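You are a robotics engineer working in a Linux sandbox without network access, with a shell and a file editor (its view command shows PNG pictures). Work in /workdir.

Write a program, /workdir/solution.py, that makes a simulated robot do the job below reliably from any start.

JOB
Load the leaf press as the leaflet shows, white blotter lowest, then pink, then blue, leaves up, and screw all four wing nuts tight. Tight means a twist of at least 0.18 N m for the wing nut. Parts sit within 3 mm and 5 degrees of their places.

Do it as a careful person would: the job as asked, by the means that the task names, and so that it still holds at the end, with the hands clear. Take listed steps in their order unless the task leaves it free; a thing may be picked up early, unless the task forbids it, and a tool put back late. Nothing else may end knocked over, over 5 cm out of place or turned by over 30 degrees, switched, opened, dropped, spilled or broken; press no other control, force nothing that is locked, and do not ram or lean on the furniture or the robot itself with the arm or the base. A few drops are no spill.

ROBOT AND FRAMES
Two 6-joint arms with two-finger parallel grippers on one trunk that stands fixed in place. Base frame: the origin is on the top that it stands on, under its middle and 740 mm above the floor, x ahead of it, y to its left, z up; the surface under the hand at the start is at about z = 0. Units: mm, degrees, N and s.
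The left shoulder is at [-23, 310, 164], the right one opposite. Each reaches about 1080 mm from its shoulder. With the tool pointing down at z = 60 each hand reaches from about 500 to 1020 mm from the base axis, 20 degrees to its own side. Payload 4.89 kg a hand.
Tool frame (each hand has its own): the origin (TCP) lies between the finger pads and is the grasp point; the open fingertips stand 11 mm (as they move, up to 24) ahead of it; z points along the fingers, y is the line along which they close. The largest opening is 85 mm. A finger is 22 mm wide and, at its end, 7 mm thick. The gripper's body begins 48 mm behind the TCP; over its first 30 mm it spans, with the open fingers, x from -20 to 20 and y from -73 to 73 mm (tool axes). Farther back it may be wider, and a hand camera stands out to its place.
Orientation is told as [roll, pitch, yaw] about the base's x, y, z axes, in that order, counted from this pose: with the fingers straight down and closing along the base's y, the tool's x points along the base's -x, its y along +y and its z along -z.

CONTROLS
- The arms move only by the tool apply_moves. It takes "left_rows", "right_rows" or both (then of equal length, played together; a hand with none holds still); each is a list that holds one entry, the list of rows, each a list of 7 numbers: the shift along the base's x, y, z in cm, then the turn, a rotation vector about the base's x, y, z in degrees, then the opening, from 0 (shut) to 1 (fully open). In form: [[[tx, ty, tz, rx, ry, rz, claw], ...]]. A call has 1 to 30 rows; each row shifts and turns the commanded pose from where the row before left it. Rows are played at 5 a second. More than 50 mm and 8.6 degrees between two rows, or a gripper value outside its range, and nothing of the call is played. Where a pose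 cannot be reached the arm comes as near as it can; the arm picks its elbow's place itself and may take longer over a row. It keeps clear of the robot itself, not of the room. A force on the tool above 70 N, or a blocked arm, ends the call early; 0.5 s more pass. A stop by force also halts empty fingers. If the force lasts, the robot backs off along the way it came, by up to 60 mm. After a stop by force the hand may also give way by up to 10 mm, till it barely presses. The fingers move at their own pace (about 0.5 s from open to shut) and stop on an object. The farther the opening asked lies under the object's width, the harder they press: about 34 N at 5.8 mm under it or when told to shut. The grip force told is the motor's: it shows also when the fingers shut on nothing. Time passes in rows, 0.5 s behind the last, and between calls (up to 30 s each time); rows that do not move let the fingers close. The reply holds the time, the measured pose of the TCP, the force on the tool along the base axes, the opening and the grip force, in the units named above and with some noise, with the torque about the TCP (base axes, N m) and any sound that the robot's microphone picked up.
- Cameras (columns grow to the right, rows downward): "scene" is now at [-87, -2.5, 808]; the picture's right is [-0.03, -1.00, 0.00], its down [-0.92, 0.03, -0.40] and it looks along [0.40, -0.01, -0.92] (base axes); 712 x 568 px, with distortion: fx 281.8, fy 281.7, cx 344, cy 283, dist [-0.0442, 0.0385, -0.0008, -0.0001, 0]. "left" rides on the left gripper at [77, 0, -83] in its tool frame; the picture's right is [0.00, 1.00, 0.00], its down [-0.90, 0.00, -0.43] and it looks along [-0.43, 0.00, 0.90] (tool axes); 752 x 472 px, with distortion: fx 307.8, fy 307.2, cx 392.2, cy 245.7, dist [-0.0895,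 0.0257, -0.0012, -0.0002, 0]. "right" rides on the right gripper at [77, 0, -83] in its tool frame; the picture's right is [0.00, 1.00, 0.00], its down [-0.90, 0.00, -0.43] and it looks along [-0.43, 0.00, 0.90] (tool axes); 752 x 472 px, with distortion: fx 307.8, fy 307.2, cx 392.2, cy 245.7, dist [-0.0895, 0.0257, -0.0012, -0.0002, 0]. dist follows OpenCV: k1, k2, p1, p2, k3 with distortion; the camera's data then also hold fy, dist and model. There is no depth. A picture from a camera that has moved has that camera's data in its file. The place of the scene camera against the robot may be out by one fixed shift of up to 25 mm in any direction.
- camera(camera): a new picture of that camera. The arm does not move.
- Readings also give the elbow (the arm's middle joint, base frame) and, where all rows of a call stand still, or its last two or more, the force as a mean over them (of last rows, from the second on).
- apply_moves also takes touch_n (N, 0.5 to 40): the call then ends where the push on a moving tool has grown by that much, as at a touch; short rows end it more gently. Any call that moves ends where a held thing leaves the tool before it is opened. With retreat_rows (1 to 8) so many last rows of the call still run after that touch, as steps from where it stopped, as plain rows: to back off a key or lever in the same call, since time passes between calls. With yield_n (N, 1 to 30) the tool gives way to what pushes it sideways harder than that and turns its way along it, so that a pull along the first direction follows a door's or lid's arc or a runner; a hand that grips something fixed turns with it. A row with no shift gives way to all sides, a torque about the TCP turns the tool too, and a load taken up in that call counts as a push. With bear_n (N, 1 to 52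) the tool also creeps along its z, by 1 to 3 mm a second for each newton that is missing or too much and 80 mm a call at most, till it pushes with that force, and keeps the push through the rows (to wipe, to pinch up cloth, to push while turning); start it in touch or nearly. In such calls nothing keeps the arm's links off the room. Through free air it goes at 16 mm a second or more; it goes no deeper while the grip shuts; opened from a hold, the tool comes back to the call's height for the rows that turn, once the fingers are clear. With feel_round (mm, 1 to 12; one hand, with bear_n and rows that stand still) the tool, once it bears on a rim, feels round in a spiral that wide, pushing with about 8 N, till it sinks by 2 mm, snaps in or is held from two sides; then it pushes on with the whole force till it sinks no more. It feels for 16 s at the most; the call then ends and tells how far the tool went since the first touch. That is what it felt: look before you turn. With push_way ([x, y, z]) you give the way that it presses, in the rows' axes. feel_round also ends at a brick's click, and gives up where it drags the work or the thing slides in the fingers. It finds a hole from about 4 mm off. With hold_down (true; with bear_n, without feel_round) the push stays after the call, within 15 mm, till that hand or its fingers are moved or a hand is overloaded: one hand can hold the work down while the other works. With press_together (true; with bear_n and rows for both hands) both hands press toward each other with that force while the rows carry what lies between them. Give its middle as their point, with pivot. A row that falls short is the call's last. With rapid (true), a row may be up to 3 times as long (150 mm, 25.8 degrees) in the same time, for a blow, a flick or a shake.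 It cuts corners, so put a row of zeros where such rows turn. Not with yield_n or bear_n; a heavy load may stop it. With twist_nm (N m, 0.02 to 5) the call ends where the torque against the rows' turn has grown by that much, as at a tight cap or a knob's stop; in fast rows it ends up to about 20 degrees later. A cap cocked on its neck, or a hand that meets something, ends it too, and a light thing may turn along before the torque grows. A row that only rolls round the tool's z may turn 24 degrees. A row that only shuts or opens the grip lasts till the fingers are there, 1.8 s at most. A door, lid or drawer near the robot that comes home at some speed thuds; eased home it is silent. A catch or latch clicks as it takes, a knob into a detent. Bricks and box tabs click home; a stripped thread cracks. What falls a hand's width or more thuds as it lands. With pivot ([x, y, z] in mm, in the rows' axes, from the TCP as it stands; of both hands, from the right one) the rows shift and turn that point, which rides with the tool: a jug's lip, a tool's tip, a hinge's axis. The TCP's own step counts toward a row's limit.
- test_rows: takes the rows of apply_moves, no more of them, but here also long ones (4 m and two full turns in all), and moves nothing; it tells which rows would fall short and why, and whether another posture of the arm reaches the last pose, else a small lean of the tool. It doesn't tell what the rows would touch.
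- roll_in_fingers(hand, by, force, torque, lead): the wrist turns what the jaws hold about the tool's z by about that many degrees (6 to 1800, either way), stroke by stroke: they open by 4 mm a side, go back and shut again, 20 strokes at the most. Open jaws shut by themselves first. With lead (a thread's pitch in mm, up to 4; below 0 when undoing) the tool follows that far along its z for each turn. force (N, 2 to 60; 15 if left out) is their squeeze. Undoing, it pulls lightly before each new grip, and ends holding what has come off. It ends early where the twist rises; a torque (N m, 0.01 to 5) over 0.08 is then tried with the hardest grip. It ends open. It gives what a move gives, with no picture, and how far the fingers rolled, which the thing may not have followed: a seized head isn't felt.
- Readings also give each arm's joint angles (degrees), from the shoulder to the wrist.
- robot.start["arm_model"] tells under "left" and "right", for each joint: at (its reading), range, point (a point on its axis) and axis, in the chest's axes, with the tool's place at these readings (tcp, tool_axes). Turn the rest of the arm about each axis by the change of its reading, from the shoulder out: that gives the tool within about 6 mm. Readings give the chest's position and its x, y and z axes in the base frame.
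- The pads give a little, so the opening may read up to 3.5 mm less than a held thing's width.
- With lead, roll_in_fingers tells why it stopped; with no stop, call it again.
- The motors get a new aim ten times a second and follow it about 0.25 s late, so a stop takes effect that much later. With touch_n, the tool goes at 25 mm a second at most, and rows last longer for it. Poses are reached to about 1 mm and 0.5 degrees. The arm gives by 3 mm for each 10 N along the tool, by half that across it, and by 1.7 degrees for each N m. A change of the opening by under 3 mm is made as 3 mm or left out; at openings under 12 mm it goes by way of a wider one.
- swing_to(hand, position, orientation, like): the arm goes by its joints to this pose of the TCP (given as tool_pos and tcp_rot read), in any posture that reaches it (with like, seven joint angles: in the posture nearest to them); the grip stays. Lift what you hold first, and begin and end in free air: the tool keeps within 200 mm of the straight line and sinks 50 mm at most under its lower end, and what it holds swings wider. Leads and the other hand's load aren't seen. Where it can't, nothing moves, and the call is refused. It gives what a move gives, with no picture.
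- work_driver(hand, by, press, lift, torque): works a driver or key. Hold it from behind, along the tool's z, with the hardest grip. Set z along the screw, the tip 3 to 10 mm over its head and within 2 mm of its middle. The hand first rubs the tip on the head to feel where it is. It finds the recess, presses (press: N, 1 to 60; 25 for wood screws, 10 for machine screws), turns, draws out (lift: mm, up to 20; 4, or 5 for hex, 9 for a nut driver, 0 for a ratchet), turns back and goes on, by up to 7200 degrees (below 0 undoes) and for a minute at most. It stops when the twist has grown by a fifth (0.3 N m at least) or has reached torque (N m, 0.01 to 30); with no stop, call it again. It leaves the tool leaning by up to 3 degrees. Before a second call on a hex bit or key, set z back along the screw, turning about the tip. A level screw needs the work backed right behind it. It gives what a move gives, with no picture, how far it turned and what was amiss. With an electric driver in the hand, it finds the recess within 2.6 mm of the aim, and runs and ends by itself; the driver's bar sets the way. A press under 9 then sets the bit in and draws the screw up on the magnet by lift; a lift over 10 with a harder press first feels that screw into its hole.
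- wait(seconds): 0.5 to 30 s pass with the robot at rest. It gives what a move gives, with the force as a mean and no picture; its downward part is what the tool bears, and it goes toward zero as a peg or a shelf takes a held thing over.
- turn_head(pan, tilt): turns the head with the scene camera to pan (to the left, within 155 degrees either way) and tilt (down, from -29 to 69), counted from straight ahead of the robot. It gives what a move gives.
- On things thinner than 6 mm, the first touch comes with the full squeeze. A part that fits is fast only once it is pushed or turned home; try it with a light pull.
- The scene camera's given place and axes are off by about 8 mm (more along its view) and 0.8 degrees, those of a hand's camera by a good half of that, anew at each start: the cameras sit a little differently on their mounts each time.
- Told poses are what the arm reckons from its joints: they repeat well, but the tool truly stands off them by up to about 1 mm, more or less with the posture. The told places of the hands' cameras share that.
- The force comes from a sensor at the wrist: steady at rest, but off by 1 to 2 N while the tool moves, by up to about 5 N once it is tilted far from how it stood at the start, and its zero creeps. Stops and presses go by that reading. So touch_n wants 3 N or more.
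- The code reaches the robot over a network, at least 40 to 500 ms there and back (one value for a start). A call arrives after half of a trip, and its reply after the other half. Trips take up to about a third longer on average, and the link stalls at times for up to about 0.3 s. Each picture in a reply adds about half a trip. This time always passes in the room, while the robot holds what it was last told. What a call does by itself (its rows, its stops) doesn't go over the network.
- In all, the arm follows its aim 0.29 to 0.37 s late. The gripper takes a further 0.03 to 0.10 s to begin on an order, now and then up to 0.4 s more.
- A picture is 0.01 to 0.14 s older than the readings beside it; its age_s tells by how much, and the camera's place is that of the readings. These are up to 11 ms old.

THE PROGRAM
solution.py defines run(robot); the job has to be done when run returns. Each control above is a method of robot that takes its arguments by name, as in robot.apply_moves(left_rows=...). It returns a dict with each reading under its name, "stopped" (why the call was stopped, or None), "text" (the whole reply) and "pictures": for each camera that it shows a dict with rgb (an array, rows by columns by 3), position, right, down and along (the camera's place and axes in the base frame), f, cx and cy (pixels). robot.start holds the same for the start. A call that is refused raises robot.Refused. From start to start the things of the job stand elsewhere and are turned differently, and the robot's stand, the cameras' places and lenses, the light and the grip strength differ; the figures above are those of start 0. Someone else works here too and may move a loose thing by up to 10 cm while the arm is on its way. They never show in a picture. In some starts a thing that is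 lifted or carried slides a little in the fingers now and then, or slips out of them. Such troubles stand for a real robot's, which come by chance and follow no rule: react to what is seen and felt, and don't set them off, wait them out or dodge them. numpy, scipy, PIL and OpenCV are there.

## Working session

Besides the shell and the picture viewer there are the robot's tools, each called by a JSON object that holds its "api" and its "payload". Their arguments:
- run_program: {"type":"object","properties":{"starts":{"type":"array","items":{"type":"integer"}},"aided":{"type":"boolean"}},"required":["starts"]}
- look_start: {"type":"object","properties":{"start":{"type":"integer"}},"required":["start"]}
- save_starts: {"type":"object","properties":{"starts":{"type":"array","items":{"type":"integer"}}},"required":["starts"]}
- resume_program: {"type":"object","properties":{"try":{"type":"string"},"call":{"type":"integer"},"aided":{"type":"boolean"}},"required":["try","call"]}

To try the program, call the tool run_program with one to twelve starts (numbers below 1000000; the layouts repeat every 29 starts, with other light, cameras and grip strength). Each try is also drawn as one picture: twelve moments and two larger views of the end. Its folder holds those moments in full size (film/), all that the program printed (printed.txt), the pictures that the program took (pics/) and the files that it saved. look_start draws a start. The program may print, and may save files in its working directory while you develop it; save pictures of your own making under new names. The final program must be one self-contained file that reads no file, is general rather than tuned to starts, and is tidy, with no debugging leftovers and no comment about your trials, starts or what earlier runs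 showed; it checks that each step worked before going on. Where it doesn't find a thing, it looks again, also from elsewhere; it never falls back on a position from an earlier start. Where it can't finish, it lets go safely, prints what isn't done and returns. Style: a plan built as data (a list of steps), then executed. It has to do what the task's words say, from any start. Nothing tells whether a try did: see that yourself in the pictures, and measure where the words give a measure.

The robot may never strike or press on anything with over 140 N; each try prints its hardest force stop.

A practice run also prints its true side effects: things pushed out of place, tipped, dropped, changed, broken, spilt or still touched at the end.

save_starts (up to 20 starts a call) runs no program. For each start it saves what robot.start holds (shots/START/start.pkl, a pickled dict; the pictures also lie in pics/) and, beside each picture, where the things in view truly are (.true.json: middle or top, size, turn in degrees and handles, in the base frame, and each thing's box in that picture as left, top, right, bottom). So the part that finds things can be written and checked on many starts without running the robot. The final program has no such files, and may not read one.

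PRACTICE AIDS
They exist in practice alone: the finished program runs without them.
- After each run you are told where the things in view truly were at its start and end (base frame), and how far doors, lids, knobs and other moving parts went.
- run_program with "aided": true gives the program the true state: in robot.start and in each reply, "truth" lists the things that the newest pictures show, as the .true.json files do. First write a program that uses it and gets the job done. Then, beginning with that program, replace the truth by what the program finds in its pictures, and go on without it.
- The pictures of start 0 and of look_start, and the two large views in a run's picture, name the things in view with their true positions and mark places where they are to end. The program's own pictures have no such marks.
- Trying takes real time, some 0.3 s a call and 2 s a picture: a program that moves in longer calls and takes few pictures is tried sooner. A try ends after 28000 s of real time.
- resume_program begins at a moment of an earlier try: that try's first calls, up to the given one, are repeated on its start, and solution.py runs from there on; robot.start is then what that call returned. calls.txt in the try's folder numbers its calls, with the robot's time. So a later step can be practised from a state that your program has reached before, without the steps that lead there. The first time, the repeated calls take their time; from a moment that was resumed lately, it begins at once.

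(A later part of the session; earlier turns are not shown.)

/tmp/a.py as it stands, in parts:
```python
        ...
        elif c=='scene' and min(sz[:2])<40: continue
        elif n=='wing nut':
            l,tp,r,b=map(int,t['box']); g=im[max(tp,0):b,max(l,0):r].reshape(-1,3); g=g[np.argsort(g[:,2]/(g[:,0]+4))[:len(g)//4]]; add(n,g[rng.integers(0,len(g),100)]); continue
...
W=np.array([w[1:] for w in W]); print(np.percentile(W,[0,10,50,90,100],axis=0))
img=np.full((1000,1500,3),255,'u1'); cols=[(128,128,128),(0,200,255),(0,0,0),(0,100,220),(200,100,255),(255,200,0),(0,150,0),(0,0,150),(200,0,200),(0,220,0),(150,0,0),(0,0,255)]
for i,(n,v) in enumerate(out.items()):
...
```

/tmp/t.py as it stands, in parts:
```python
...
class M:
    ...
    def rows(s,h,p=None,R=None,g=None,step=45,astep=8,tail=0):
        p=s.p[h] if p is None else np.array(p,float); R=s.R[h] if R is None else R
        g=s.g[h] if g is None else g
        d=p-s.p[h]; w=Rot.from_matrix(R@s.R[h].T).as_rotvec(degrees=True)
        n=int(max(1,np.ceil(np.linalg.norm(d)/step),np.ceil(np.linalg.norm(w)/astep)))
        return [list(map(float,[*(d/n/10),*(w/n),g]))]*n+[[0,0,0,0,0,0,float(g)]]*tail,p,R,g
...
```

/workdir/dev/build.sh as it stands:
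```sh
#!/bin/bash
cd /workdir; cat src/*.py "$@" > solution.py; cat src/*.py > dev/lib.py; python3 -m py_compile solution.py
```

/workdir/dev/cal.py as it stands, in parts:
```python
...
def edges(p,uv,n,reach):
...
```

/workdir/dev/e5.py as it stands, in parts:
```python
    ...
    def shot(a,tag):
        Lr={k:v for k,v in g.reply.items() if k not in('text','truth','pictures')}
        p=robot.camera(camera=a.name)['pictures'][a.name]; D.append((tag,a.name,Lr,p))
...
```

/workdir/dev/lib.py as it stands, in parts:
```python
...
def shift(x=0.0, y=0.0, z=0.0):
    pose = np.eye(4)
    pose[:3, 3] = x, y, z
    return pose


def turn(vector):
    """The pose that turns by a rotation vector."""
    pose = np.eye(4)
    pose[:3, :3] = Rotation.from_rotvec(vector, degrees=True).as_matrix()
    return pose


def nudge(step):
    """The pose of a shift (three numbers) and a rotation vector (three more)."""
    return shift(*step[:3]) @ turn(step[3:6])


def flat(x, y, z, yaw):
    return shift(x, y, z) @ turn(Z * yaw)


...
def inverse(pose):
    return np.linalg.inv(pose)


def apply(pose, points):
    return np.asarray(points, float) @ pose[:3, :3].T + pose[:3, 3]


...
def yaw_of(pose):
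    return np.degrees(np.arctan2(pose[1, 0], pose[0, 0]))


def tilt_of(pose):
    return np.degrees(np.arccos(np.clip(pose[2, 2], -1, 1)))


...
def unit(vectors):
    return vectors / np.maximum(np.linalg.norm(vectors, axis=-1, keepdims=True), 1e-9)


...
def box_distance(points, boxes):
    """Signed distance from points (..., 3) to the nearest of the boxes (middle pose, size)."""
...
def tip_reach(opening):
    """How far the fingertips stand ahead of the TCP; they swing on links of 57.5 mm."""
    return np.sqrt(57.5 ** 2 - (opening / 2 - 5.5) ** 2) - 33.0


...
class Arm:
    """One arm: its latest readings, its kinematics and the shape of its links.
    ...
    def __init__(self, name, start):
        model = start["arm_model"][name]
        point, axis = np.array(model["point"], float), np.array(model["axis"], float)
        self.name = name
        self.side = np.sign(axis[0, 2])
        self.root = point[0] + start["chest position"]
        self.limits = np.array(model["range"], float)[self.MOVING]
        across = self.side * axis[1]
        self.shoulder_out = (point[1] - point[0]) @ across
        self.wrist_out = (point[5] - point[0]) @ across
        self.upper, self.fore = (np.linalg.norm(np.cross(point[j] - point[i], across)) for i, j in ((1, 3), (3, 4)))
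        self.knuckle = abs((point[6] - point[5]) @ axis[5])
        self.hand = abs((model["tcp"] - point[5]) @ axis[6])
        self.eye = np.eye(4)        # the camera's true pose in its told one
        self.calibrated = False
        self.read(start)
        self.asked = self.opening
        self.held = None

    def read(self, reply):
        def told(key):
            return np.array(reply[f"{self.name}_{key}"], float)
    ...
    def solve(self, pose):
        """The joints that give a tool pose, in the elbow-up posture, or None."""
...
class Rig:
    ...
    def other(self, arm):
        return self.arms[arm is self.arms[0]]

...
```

View /workdir/view/a.png

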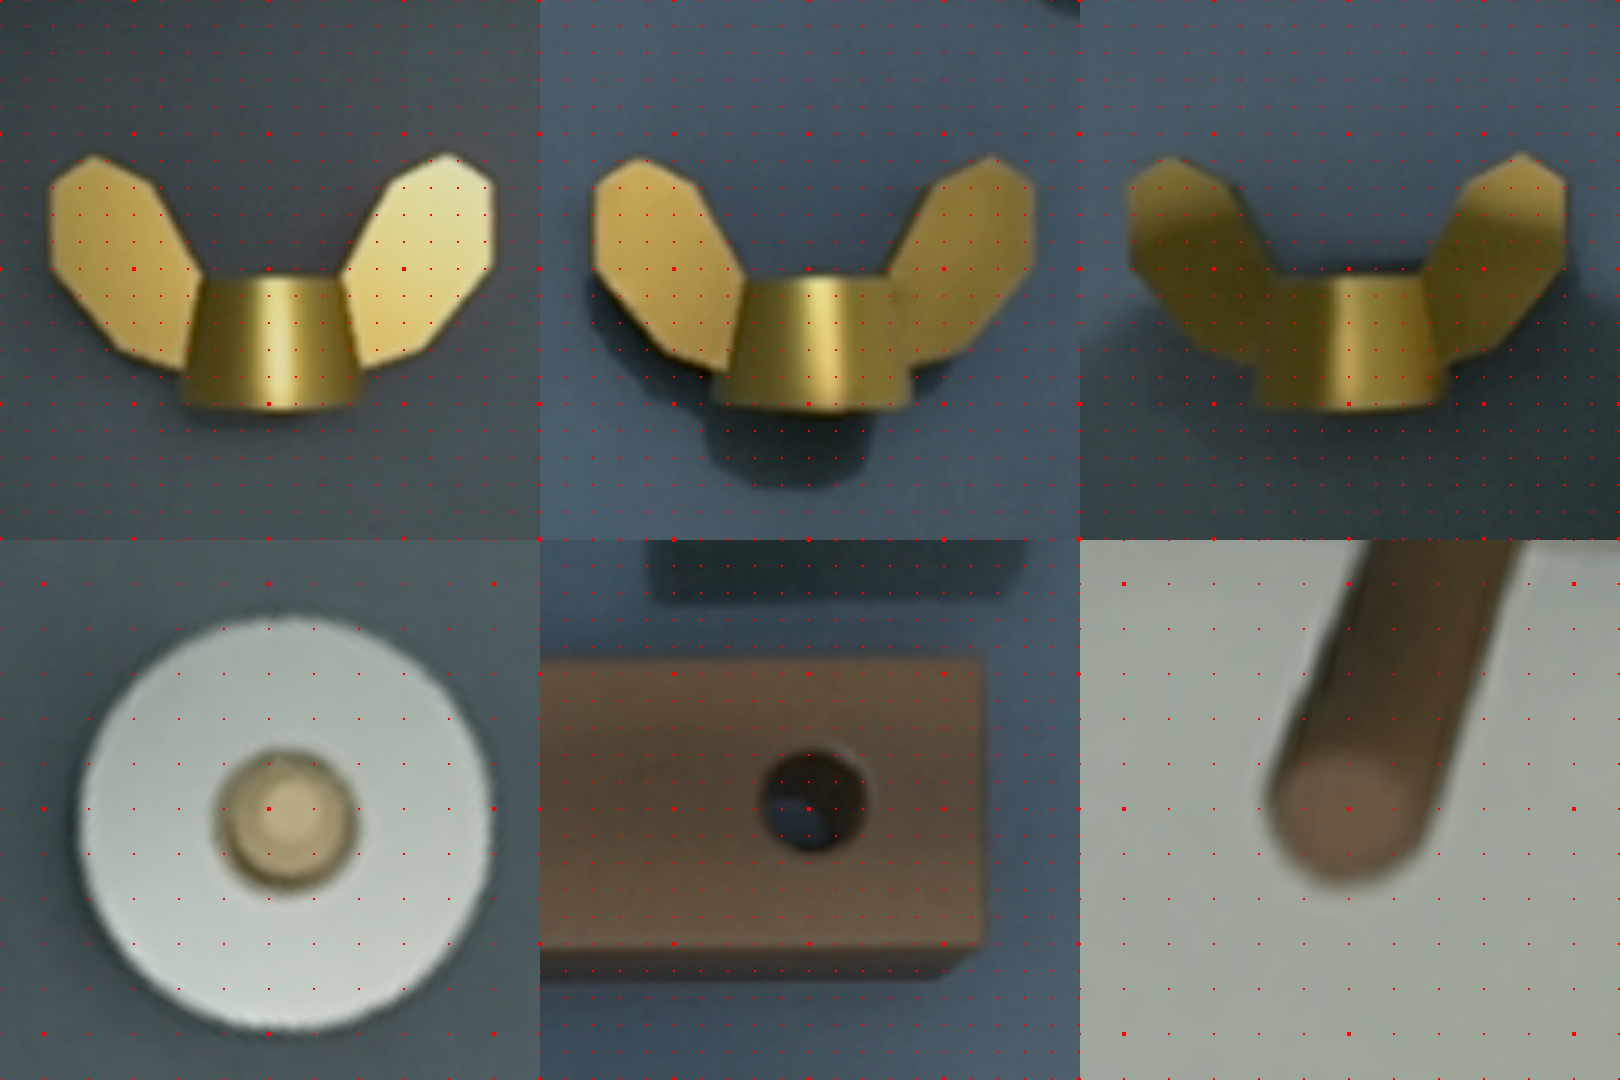

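```bash
cd /workdir; sed -i "s/        elif n=='wing nut':/        elif 'box' not in t: continue\n        elif n=='wing nut':/" /tmp/a.py; sed -i "s/img=np.full((1000,1500,3)/img=np.full((850,1500,3)/" /tmp/a.py; python3 /tmp/a.py && cp view/a.png view/col.png
```

```text
[[ -0.13   -0.183  86.615]
 [ -0.106  -0.145 101.605]
 [ -0.07   -0.107 118.066]
 [ -0.035  -0.068 145.179]
 [  0.016  -0.041 178.166]]
table 5220 [[-0.03, 0.0, 0.03], [-0.04, 0.0, 0.02], [-0.24, 0.0, 0.21]]
leaf press base 2582 [[0.14, 0.17, 0.19], [-0.29, -0.22, -0.17], [0.23, 0.36, 0.49]]
ivy blotter 3714 [[-0.15, 0.02, 0.06], [-0.07, 0.01, 0.08], [-0.35, 0.46, 0.69]]
drying card 11417 [[0.25, 0.27, 0.29], [-0.33, -0.31, -0.29], [-0.11, 0.02, 0.13]]
fern blotter 3108 [[-0.08, 0.18, 0.32], [-0.29, 0.02, 0.09], [-0.48, 0.01, 0.31]]
willow blotter 3379 [[-0.24, -0.21, 0.03], [-0.06, 0.18, 0.24], [-0.39, 0.16, 0.42]]
pressing plate 2760 [[-0.42, -0.35, -0.03], [-0.33, -0.28, 0.02], [-0.41, -0.19, -0.0]]
mat 2056 [[-0.19, -0.17, 0.02], [-0.0, 0.23, 0.25], [-0.57, -0.29, -0.19]]
clamp batten 830 [[0.19, 0.27, 0.36], [-0.34, -0.14, -0.07], [-0.9, -0.48, -0.21]]
wing nut 500 [[0.02, 0.14, 0.27], [-0.82, -0.6, -0.33], [-1.23, -0.42, 0.4]]
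wide washer 3606 [[-0.17, 0.06, 0.11], [-0.1, 0.07, 0.19], [-0.81, 0.01, 0.41]]
end stop 1494 [[0.01, 0.1, 0.28], [-0.28, -0.09, -0.02], [-1.11, -0.45, -0.05]]
```

View /workdir/view/col.png

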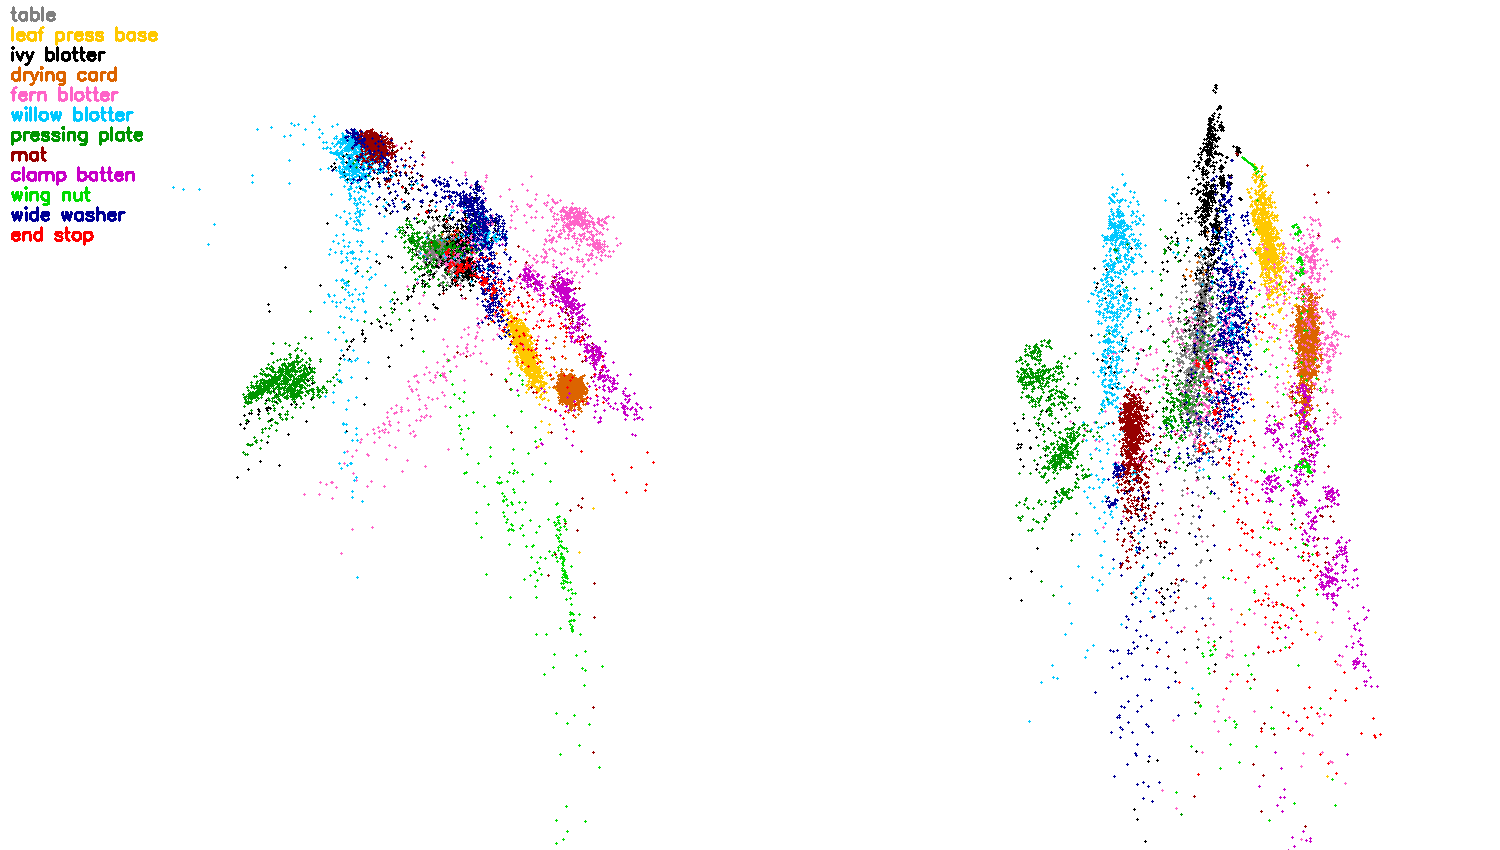

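```bash
cd /workdir; cat > src/30_parts.py <<'E'

# --------------------------------------------------------------------------------- the parts
# A part's frame lies in the middle of its underside, z up; it is gripped along its y.

BASE_TOP, STUD_TOP = 14.0, 68.0
STUDS = [(50.0, 33.0), (-50.0, -33.0), (50.0, -33.0), (-50.0, 33.0)]
STOP_HOLES = [(86.0, 0.0), (-86.0, 0.0)]
BOARD_TOP, RISER_TOP = 6.0, 14.0


@dataclass(frozen=True)
class Colour:
    """A stretch of hues (log red/green, log blue/green) and of log brightness, against the table's."""
    first: tuple
    last: tuple
    spread: float
    light: tuple

    def likeness(self, tint):
        first, along = np.array(self.first), np.subtract(self.last, self.first)
        offset = tint[..., :2] - first
        offset -= np.clip(offset @ along / (along @ along), 0, 1)[..., None] * along
        off_light = tint[..., 2] - np.clip(tint[..., 2], *self.light)
        return 1 / (1 + ((offset ** 2).sum(-1) / self.spread ** 2 + (off_light / 0.2) ** 2) ** 2)


PINE = Colour((0.12, -0.14), (0.21, -0.33), 0.055, (-0.45, 1.2))
KRAFT = Colour((0.24, -0.26), (0.30, -0.38), 0.06, (-0.6, 0.7))
WALNUT = Colour((0.17, -0.05), (0.42, -0.40), 0.08, (-2.0, -0.1))
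BRASS = Colour((0.15, -0.52), (0.32, -1.5), 0.2, (-1.8, 1.2))
WHITE = Colour((0.0, 0.0), (0.05, -0.03), 0.07, (0.1, 1.3))
PINK = Colour((0.24, 0.08), (0.36, 0.02), 0.09, (-0.4, 1.0))
BLUE = Colour((-0.18, 0.16), (-0.26, 0.24), 0.08, (0.0, 1.0))
GREEN = Colour((-0.28, -0.22), (-0.48, -0.38), 0.10, (-1.2, 0.4))
STEEL = Colour((-0.04, -0.02), (0.10, 0.10), 0.10, (-0.5, 1.3))
FELT = Colour((-0.14, 0.13), (-0.20, 0.26), 0.08, (-1.5, -0.1))


def circle(radius, z, count=24, middle=(0, 0)):
    angles = np.arange(count) * 2 * np.pi / count
    return np.stack([middle[0] + radius * np.cos(angles), middle[1] + radius * np.sin(angles),
                     np.full(count, float(z))], 1)


def corners(size):
    return np.array(list(itertools.product((-0.5, 0.5), (-0.5, 0.5), (0, 1)))) * size


def rim(length, width, z, spacing):
    """Edge samples (point, outward direction, whether the part's colour lies inside) of a rectangle."""
    samples = []
    for out, side, across, along in ((X, Y, length, width), (Y, X, width, length)):
        count = int(np.clip(along / spacing, 10, 36))
        for sign, place in itertools.product((-1, 1), np.linspace(2 - along / 2, along / 2 - 2, count)):
            samples.append([*(sign * across / 2 * out + place * side + z * Z), *(sign * out), 1])
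    return samples


def ring(radius, z, middle=(0, 0), hole=False, count=14, coloured=1):
    """Edge samples of a disc or of a hole."""
    return [[*point, *((-1 if hole else 1) * out), coloured]
            for point, out in zip(circle(radius, z, count, middle), circle(1, 0, count))]


@dataclass(eq=False)
class Kind:
    """A sort of part: its size, its looks and the ways in which it can lie."""
    name: str
    size: tuple
    colour: Colour
    edges: list = field(default_factory=list)       # samples on its top; without them its outline is used
    pieces: list = None                             # convex pieces, as corner points
    rests: list = None                              # attitude on a level support, and period of its yaw
    support: float = RISER_TOP                      # the height on which it is laid out

    def __post_init__(self):
        self.edges = np.array(self.edges, float).reshape(-1, 7)
        self.pieces = self.pieces or [corners(self.size)]
        self.rests = self.rests or [(np.eye(4), 180)]
        self.middle = shift(z=self.size[2] / 2)

    def points(self):
        return np.concatenate(self.pieces)


def sheet(name, thickness, colour):
    return Kind(name, (161.0, 58.0, thickness), colour, rim(161.0, 58.0, thickness, 4))


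def wing(sign):
    outline = [(5.0, 2.5), (11.0, 4.3), (16.0, 10.4), (16.0, 16.0), (12.9, 18.2), (8.7, 16.2), (5.0, 9.5)]
    return np.array([(x, sign * y, z) for y, z in outline for x in (-1.2, 1.2)])


BASE = Kind("press base", (204.0, 104.0, BASE_TOP), PINE, support=0.0, edges=(
    rim(204.0, 103.4, BASE_TOP, 5)
    + [s for hole in STOP_HOLES for s in ring(4.47, BASE_TOP, hole, hole=True)]
    + [s for stud in STUDS for s in ring(1.95, STUD_TOP + 0.3, stud, count=10, coloured=0)]))
WHITE_BLOTTER = sheet("white blotter", 3.0, WHITE)
PINK_BLOTTER = sheet("pink blotter", 3.0, PINK)
BLUE_BLOTTER = sheet("blue blotter", 3.0, BLUE)
CARD = sheet("drying card", 4.0, KRAFT)
PLATE = sheet("pressing plate", 9.0, GREEN)
BATTEN = Kind("clamp batten", (92.0, 22.0, 12.0), WALNUT, support=BOARD_TOP / 2, edges=(
    rim(91.6, 21.6, 12.0, 3) + [s for x in (-33, 33) for s in ring(3.9, 12.0, (x, 0), hole=True)]))
WASHER = Kind("washer", (18.0, 18.0, 2.0), STEEL, ring(9.05, 2.0, count=40) + ring(3.25, 2.0, hole=True, count=18),
              pieces=[np.concatenate([circle(9, 0), circle(9, 2)])], rests=[(np.eye(4), 0)])
STOP = Kind("end stop", (8.0, 8.0, 44.0), WALNUT, support=7.0,
            pieces=[np.concatenate([circle(3, 0), circle(4, 1), circle(4, 43), circle(3, 44)])],
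            rests=[(np.eye(4), 0), (shift(-22, 0, 4) @ turn(90 * Y), 180)])
NUT = Kind("wing nut", (13.0, 32.0, 18.2), BRASS, support=BOARD_TOP / 2,
           pieces=[np.concatenate([circle(6.5, 0), circle(5.1, 9.4)]), wing(1), wing(-1)],
           rests=[(shift(-9.1, 0, 6.5) @ turn(90 * Y), 360), (np.eye(4), 180)])

E
cat > src/40_vision.py <<'E'

# ------------------------------------------------------------------------------------ vision

EDGE_NOISE = 0.35       # pixels


def finger_boxes(opening):
    """Tool-frame boxes (middle pose, size) of the fingers and their links, a little oversize."""
    tip, side = tip_reach(opening), opening / 2
    return [(shift(0, sign * (side + y), tip - back), size) for sign in (-1, 1) for y, back, size in (
        (3.7, 19, (24, 9.5, 40)), (10, 27, (18, 12, 42)), (17, 66, (42, 36, 52)))]


def blocked(origin, points, boxes):
    """Which of the points are hidden from the origin behind one of the boxes."""
    hidden = np.zeros(points.shape[:-1], bool)
    for middle, size in boxes:
        start = (origin - middle[:3, 3]) @ middle[:3, :3]
        ray = (points - origin) @ middle[:3, :3] + 1e-9
        a, b = (-np.array(size) / 2 - start) / ray, (np.array(size) / 2 - start) / ray
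        enter, leave = np.minimum(a, b).max(-1), np.maximum(a, b).min(-1)
        hidden |= (enter < leave) & (enter < 1) & (leave > 0)
    return hidden


class Picture:
    """A picture with its camera's place.  A hand's picture also knows the tool's pose."""

    def __init__(self, shot, arm=None):
        self.rgb = np.float32(shot["rgb"])
        self.told = np.eye(4)
        self.told[:3] = np.stack([shot[key] for key in ("right", "down", "along", "position")], 1)
        self.focus = np.array([shot["f"], shot.get("fy", shot["f"])])
        self.centre = np.array([shot["cx"], shot["cy"]]) - 0.5
        self.lens = np.array(shot.get("dist", np.zeros(5)), float)
        self.arm = arm
        self.tool = None if arm is None else arm.pose.copy()
        self.screens = [] if arm is None else [(arm.pose @ m, size) for m, size in finger_boxes(arm.opening)]
        self.grey = self.table_colour()

    @property
    def pose(self):
        return self.told if self.arm is None else self.told @ self.arm.eye

    def project(self, points, pose=None):
        pose = self.pose if pose is None else pose
        local = (points - pose[:3, 3]) @ pose[:3, :3]
        depth = np.maximum(local[..., 2], 1.0)
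        x, y = local[..., 0] / depth, local[..., 1] / depth
        k1, k2, p1, p2, _ = self.lens
        square = np.minimum(x * x + y * y, 4.0)
        radial = 1 + square * (k1 + k2 * square)
        return self.centre + self.focus * np.stack([x * radial + 2 * p1 * x * y + p2 * (square + 2 * x * x),
                                                    y * radial + p1 * (square + 2 * y * y) + 2 * p2 * x * y], -1)

    def shows(self, points, screens=()):
        pixels = self.project(points)
        inside = ((pixels > 5) & (pixels < np.array(self.rgb.shape[1::-1]) - 6)).all(-1)
        return inside & ~blocked(self.pose[:3, 3], points, [*self.screens, *screens])

    def colours(self, pixels):
        pixels = np.float32(pixels)
        return cv2.remap(self.rgb, pixels[..., 0], pixels[..., 1], cv2.INTER_LINEAR, borderMode=cv2.BORDER_REPLICATE)

    @staticmethod
    def raw_tint(colours):
        red, green, blue = np.moveaxis(np.log(np.maximum(colours, 0) + 4), -1, 0)
        return np.stack([red - green, blue - green, green], -1)

    def tint(self, colours):
        return self.raw_tint(colours) - self.grey

    def table_colour(self):
        """The tint of the bare table, which shows the camera's colour cast and exposure."""
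        points = plane_grid((270, 0), (280, 800), 8.0, 0.0)
        tints = self.raw_tint(self.colours(self.project(points)))[self.shows(points)]
        known = getattr(self.arm, "grey", None)
        grey = np.array([-0.07, -0.11, np.log(120)]) if known is None else known.copy()
        for reach in (0.12, 0.08, 0.06, 0.05) if known is None else (0.05,):
            near = tints[(np.linalg.norm(tints[:, :2] - grey[:2], axis=1) < reach) & (tints[:, 2] > np.log(45))]
            if len(near) > 60:
                grey[2] = np.percentile(near[:, 2], 60)
                grey[:2] = np.median(near[:, :2], 0) if known is None else grey[:2]
        return grey

    def plan_view(self, colour, points):
        """How much each point of a grid has a colour, and whether it can be seen."""
        seen = self.shows(points)
        return np.float32(colour.likeness(self.tint(self.colours(self.project(points)))) * seen), np.float32(seen)


def plane_grid(middle, reach, step, z):
    """Level points, with x along the columns and y along the rows."""
    x, y = (m + step * np.arange(-int(r / step), int(r / step) + 1) for m, r in zip(middle, np.broadcast_to(reach, 2)))
    return np.stack([*np.meshgrid(x, y), np.full((len(y), len(x)), float(z))], -1)


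# -- searching by colour and shape

def stencil(kind, pose, eye, z, step, half):
    """Masks of a part and of its surroundings, as a view from the eye casts them on the level z."""
    body = np.zeros((2 * half + 1,) * 2, np.uint8)
    middle = (pose @ kind.middle)[:2, 3]
    for piece in kind.pieces:
        points = apply(pose, piece[piece[:, 2] == kind.size[2]] if len(kind.edges) else piece)
        cast = eye + (points - eye) * ((z - eye[2]) / (points[:, 2:] - eye[2]))
        cv2.fillConvexPoly(body, cv2.convexHull(np.int32(((cast[:, :2] - middle) / step + half) * 16 + 0.5)), 1, shift=4)
    around = cv2.dilate(body, np.ones((9, 9), np.uint8)) - cv2.dilate(body, np.ones((3, 3), np.uint8))
    if min(kind.size[:2]) > 40:
        body -= cv2.erode(body, np.ones((11, 11), np.uint8))       # leaves cover a blotter's middle
    return np.float32(body) / body.sum(), np.float32(around) / around.sum()


def spot(picture, kind, middle, reach, rest=0, support=None, most=8):
    """Rough poses (score, pose) of parts of one kind in a picture, within reach of a place."""
    attitude, period = kind.rests[rest]
    attitude = shift(z=kind.support if support is None else support) @ attitude
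    z = (attitude @ kind.middle)[2, 3] + (kind.size[2] / 2 if len(kind.edges) else 0)
    length, eye = np.linalg.norm(kind.size), picture.pose[:3, 3]
    width = min(max(kind.size[1], 10), 60)
    coarse = max(width / 10, 1.5)
    grid = plane_grid(middle[:2], reach, coarse, z)
    blurred = cv2.GaussianBlur(picture.plan_view(kind.colour, grid)[0], (0, 0), 0.35 * width / coarse)
    blurred -= 0.7 * cv2.GaussianBlur(blurred, (0, 0), 0.9 * width / coarse)
    peaks = np.argwhere((blurred == ndimage.maximum_filter(blurred, int(1.5 * width / coarse) | 1)) & (blurred > 0.09))
    step = max(length / 75, 0.75)
    half, slack = int(0.62 * length / step) + 6, int(0.4 * length / step)
    found = []
    for row, column in sorted(peaks, key=lambda at: -blurred[tuple(at)])[:most]:
        seed = grid[row, column]
        window = plane_grid(seed[:2], (half + slack + 0.5) * step, step, z)
        like, seen = picture.plan_view(kind.colour, window)

        def best_at(yaw):
            pose = flat(seed[0], seed[1], 0, yaw) @ attitude
            (body, body_seen), (around, around_seen) = (
                [cv2.matchTemplate(image, mask, cv2.TM_CCORR) for image in (like, seen)]
                for mask in stencil(kind, pose, eye, z, step, half))
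            score = body / np.maximum(body_seen, 0.7) - 0.7 * around / np.maximum(around_seen, 0.3)
            at = np.unravel_index(score.argmax(), score.shape)
            return score[at], yaw, shift(*(np.array(at[::-1]) - slack) * step) @ pose
        best = max(map(best_at, range(0, period or 1, 12)), key=lambda trial: trial[0])
        if best[0] > 0.15 and period:
            best = max((best_at(best[1] + more) for more in (-6, -3, 0, 3, 6)), key=lambda trial: trial[0])
        if best[0] > 0.25:
            found.append((best[0], best[2]))
    return apart(kind, found)


def apart(kind, found):
    """The best of scored poses (score, pose, ...) that do not stand for one and the same part."""
    kept = []
    for entry in sorted(found, key=lambda entry: -entry[0]):
        middle = (entry[1] @ kind.middle)[:3, 3]
        boxes = [(other[1] @ kind.middle, kind.size) for other in kept]
        if box_distance(middle, boxes) > min(kind.size[:2]) / 2 - 1:
            kept.append(entry)
    return kept


# -- fitting a part to the edges in pictures

def expected_edges(picture, kind, pose):
    """Part-frame points on edges that the picture should show, their normals in it, and their flags."""
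    if len(kind.edges):
        points, outward = kind.edges[:, :3], kind.edges[:, 3:6]
        pixels, beside, outside = (picture.project(apply(pose, points + 0.1 * step))
                                   for step in (0, np.cross(Z, outward), outward))
        normals = unit(beside - pixels)[:, ::-1] * (1, -1)
        return points, normals * np.sign(((outside - pixels) * normals).sum(1))[:, None], kind.edges[:, 6]
    hulls, samples = [], []
    for owner, piece in enumerate(kind.pieces):
        pixels = picture.project(apply(pose, piece))
        order = cv2.convexHull(np.float32(pixels), returnPoints=False)[:, 0]
        a, b = pixels[order], pixels[np.roll(order, -1)]
        normals = unit(b - a)[:, ::-1] * (1, -1)
        hulls.append((a, normals))
        ends = np.concatenate([[0], np.cumsum(np.linalg.norm(b - a, axis=1))])
        places = np.linspace(0, ends[-1], max(16, int(ends[-1] / 2.2)), endpoint=False)
        side = np.searchsorted(ends, places, "right") - 1
        share = ((places - ends[side]) / np.diff(ends)[side])[:, None]
        points = piece[order[side]] * (1 - share) + piece[np.roll(order, -1)[side]] * share
        samples.append(np.column_stack([points, normals[side], np.full(len(side), owner)]))
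    samples = np.concatenate(samples)
    pixels = picture.project(apply(pose, samples[:, :3]))
    free = np.ones(len(samples), bool)
    for owner, (a, normals) in enumerate(hulls):
        free &= (samples[:, 5] == owner) | (((pixels[:, None] - a) * normals).sum(-1).max(1) > 1.5)
    return samples[free, :3], samples[free, 3:5], np.full(free.sum(), 2)


@dataclass
class Sighting:
    """Where points of a part were found in a picture, each across its edge."""
    picture: Picture
    points: np.ndarray
    pixels: np.ndarray
    normals: np.ndarray
    coloured: np.ndarray
    sought: int
    total: int

    def misses(self, pose, camera=None):
        return ((self.picture.project(apply(pose, self.points), camera) - self.pixels) * self.normals).sum(1)


def sight(picture, kind, pose, reach, screens=()):
    """Search across each expected edge, up to so many pixels away, for the real one."""
    points, normals, flags = expected_edges(picture, kind, pose)
    total = len(points)
    usable = picture.shows(apply(pose, points), screens) & ((flags > 0) | (reach < 3))
    points, normals, flags = points[usable], normals[usable], flags[usable]
    pixels = picture.project(apply(pose, points))
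    if len(points) == 0:
        return Sighting(picture, points, pixels, normals, flags, 0, total)
    offsets = np.arange(-reach - 2.5, reach + 2.6, 0.5)
    line = pixels[:, None] + offsets[:, None] * normals[:, None]
    sideways = (normals[:, ::-1] * (1, -1))[:, None]
    profile = sum(picture.colours(line + k * sideways) for k in (-0.8, 0, 0.8)) / 3
    light = (profile @ (0.3, 0.59, 0.11))[..., None]
    slope = np.linalg.norm(ndimage.gaussian_filter1d(light + 0.6 * (profile - light), 1.3, axis=1, order=1), axis=-1)
    like = kind.colour.likeness(picture.tint(profile))
    before, here, after = slope[:, 3:-5], slope[:, 4:-4], slope[:, 5:-3]
    inner, outer, offsets = like[:, :-8], like[:, 8:], offsets[4:-4]
    contrast = here / (light[:, 4:-4, 0] + 25)
    score = (np.sqrt(np.minimum(contrast, 0.25)) * np.exp(-0.5 * (offsets / (0.8 * reach)) ** 2)
             * np.where(flags[:, None] > 0, 0.25 + inner, 1)
             * (1 - np.where(flags[:, None] > 1, 0.8, 0.3 * flags[:, None]) * outer))
    score *= (here >= before) & (here > after) & (contrast > 0.012)
    at = np.arange(len(points)), score.argmax(1)
    between_steps = 0.25 * (before - after)[at] / np.minimum((before - 2 * here + after)[at], -1e-6)
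    found = score[at] > 0
    pixels = pixels + (offsets[at[1]] + between_steps)[:, None] * normals
    return Sighting(picture, points[found], pixels[found], normals[found],
                    np.where(flags > 0, inner[at], 1)[found], len(points), total)


def robust_solve(misses, spread, scale, rounds=4):
    """Gauss-Newton for a step that makes the misses small; spread is its prior, scale a tolerable miss."""
    step = np.zeros(len(spread))
    for _ in range(rounds):
        now = misses(step)
        slopes = np.stack([misses(step + 0.01 * axis) - now for axis in np.eye(len(step))], 1) / 0.01
        weights = 1 / (1 + (now / scale) ** 2) ** 2 / max(scale, 2 * EDGE_NOISE) ** 2
        prior = np.diag(1 / np.square(spread))
        step = step - np.linalg.solve((slopes.T * weights) @ slopes + prior, (slopes.T * weights) @ now + prior @ step)
    return step


@dataclass
class Fit:
    pose: np.ndarray
    quality: float          # the share of the sought edges that lie where they should
    shown: float            # the share of the part's edges that could be sought
    colour: float           # how far the part has its kind's colour along them
    sightings: list

    def good(self, quality=0.55, shown=0.3):
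        return self.quality > quality and self.shown > shown and self.colour > 0.25


def fit(pictures, kind, pose, spread, axes=None, screens=(), reaches=(6, 4, 2.5, 2)):
    """Refine a part's pose.  spread: how far it may be off, along and about axes at the part's middle."""
    frame = (np.eye(4) if axes is None else axes).copy()
    frame[:3, 3] = (pose @ kind.middle)[:3, 3]
    local = inverse(frame) @ pose
    step = np.zeros(6)
    for reach in reaches:
        sightings = [sight(picture, kind, pose, reach, screens) for picture in pictures]
        known = step

        def misses(more):
            moved = frame @ nudge(known + more) @ local
            return np.concatenate([s.misses(moved) for s in sightings])
        step = known + robust_solve(misses, spread, max(reach / 3, 0.7), known)
        pose = frame @ nudge(step) @ local
    close = [np.abs(s.misses(pose)) < 0.9 for s in sightings]
    return Fit(pose, min(c.sum() / max(s.sought, 1) for c, s in zip(close, sightings)),
               max(s.sought / s.total for s in sightings),
               min(s.coloured[c].mean() if c.any() else 0 for c, s in zip(close, sightings)), sightings)

E
python3 - <<'E'
s=open('/workdir/src/40_vision.py').read()
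s=s.replace('''def robust_solve(misses, spread, scale, rounds=4):
    """Gauss-Newton for a step that makes the misses small; spread is its prior, scale a tolerable miss."""
    step = np.zeros(len(spread))
    for _ in range(rounds):''','''def robust_solve(misses, step, spread, scale, rounds=3):
    """Gauss-Newton on a step that makes the misses small; spread is its prior, scale a tolerable miss."""
    for _ in range(rounds):''')
s=s.replace('''        known = step

        def misses(more):
            moved = frame @ nudge(known + more) @ local
            return np.concatenate([s.misses(moved) for s in sightings])
        step = known + robust_solve(misses, spread, max(reach / 3, 0.7), known)
''','''
        def misses(trial):
            moved = frame @ nudge(trial) @ local
            return np.concatenate([s.misses(moved) for s in sightings])
        step = robust_solve(misses, step, spread, max(reach / 3, 0.7))
''')
open('/workdir/src/40_vision.py','w').write(s)
s=open('/workdir/src/10_arm.py').read()
s=s.replace("        self.calibrated = False\n","        self.grey = None            # the table's tint in this camera\n        self.calibrated = False\n")
open('/workdir/src/10_arm.py','w').write(s)
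E
dev/build.sh; cat > dev/viz.py <<'E'
import sys,pickle,time,json; sys.path.insert(0,'/workdir/dev')
from lib import *
np.set_printoptions(suppress=True,precision=2,linewidth=170)
def tile(pic,kind,f,out=300,pad=10,text=''):
    uv=pic.project(apply(f.pose,kind.points())); c=(uv.min(0)+uv.max(0))/2; h=(uv.max(0)-uv.min(0)).max()/2+pad; s=out/2/h
    M=np.float32([[s,0,out/2-s*c[0]],[0,s,out/2-s*c[1]]]); im=cv2.warpAffine(np.uint8(255*(pic.rgb[...,::-1]/255)**.7),M,(out,out),flags=cv2.INTER_CUBIC)
    P,_,_=expected_edges(pic,kind,f.pose)
    for q in pic.project(apply(f.pose,P)): cv2.circle(im,tuple(np.int32((q-c)*s*4+out*2)),4,(0,0,255),-1,shift=2)
    for sg in f.sightings:
        if sg.picture is pic:
            for q in sg.pixels: cv2.circle(im,tuple(np.int32((q-c)*s*4+out*2)),3,(0,255,0),-1,shift=2)
    cv2.putText(im,f'{text} q{f.quality:.2f} s{f.shown:.2f} c{f.colour:.2f}',(2,12),0,.42,(0,255,255),1)
    return im
def sheet_of(tiles,n=6,name='view/a.png'):
    tiles=list(tiles); tiles+=[tiles[0]*0]*(-len(tiles)%n)
    cv2.imwrite('/workdir/'+name,np.vstack([np.hstack(tiles[i:i+n]) for i in range(0,len(tiles),n)]))
def desc(kind,P): return f'{(P@kind.middle)[:3,3].round(1)} yaw {yaw_of(P):.1f} tilt {tilt_of(P):.1f}'
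E
cat > /tmp/a.py <<'E'
import sys; sys.path.insert(0,'dev')
from viz import *
D=pickle.load(open('dev/d8.pkl','rb')); st=pickle.load(open('shots/0/start.pkl','rb'))
A={n:Arm(n,st) for n in('left','right')}
A['left'].eye=nudge([-2.3,.2,9.3,-.2,.03,-.44])
def pic(i):
    a=A[D[i][1]]; a.read(D[i][2]); return Picture(D[i][3],a)
A['left'].grey=pic(0).grey; print(A['left'].grey,[pic(i).grey[2].round(2) for i in range(20,31)])
T=[]
for i,kind,at,reach in [(0,BASE,(257,-84),150),(2,BASE,(257,-84),150),(20,STOP,(280,143),100),(21,STOP,(280,143),100),(20,WHITE_BLOTTER,(400,200),200),(20,BLUE_BLOTTER,(400,200),200),(22,WASHER,(215,250),100),(23,WASHER,(215,202),40),(24,BATTEN,(294,-280),100),(25,BATTEN,(294,-280),100),(24,CARD,(400,-300),150),(26,NUT,(300,-420),130),(28,NUT,(300,-420),130),(29,NUT,(300,-420),130)]:
    p=pic(i); t=time.time(); S=spot(p,kind,at,reach); t1=time.time()
    for sc,P in S:
        f=fit([p],kind,P,(3,3,3,1,1,5) if kind is not NUT else (3,3,3,8,8,8))
        print(i,kind.name,round(sc,2),desc(kind,f.pose),f'q{f.quality:.2f} s{f.shown:.2f} c{f.colour:.2f}',f'{t1-t:.2f} {time.time()-t1:.2f}'); T.append(tile(p,kind,f,260,text=str(i)))
sheet_of(T,7)
E
python3 /tmp/a.py
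```

```text
[-0.07 -0.1   4.85] [np.float64(5.05), np.float64(4.95), np.float64(4.94), np.float64(4.85), np.float64(4.7), np.float64(4.83), np.float64(4.72), np.float64(4.63), np.float64(4.72), np.float64(4.7), np.float64(4.67)]Traceback (most recent call last):
  File "/tmp/a.py", line 11, in <module>
    p=pic(i); t=time.time(); S=spot(p,kind,at,reach); t1=time.time()
                               ~~~~^^^^^^^^^^^^^^^^^
  File "/workdir/dev/lib.py", line 710, in spot
    best = max(map(best_at, range(0, period or 1, 12)), key=lambda trial: trial[0])
  File "/workdir/dev/lib.py", line 704, in best_at
    (body, body_seen), (around, around_seen) = (
    ^^^^^^^^^^^^^^^^^^^^^^^^^^^^^^^^^^^^^^^^
  File "/workdir/dev/lib.py", line 705, in <genexpr>
    [cv2.matchTemplate(image, mask, cv2.TM_CCORR) for image in (like, seen)]
     ~~~~~~~~~~~~~~~~~^^^^^^^^^^^^^^^^^^^^^^^^^^^
cv2.error: OpenCV(4.12.0) /io/opencv/modules/imgproc/src/templmatch.cpp:1168: error: (-215:Assertion failed) (depth == CV_8U || depth == CV_32F) && type == _templ.type() && _img.dims() <= 2 in function 'matchTemplate'
```

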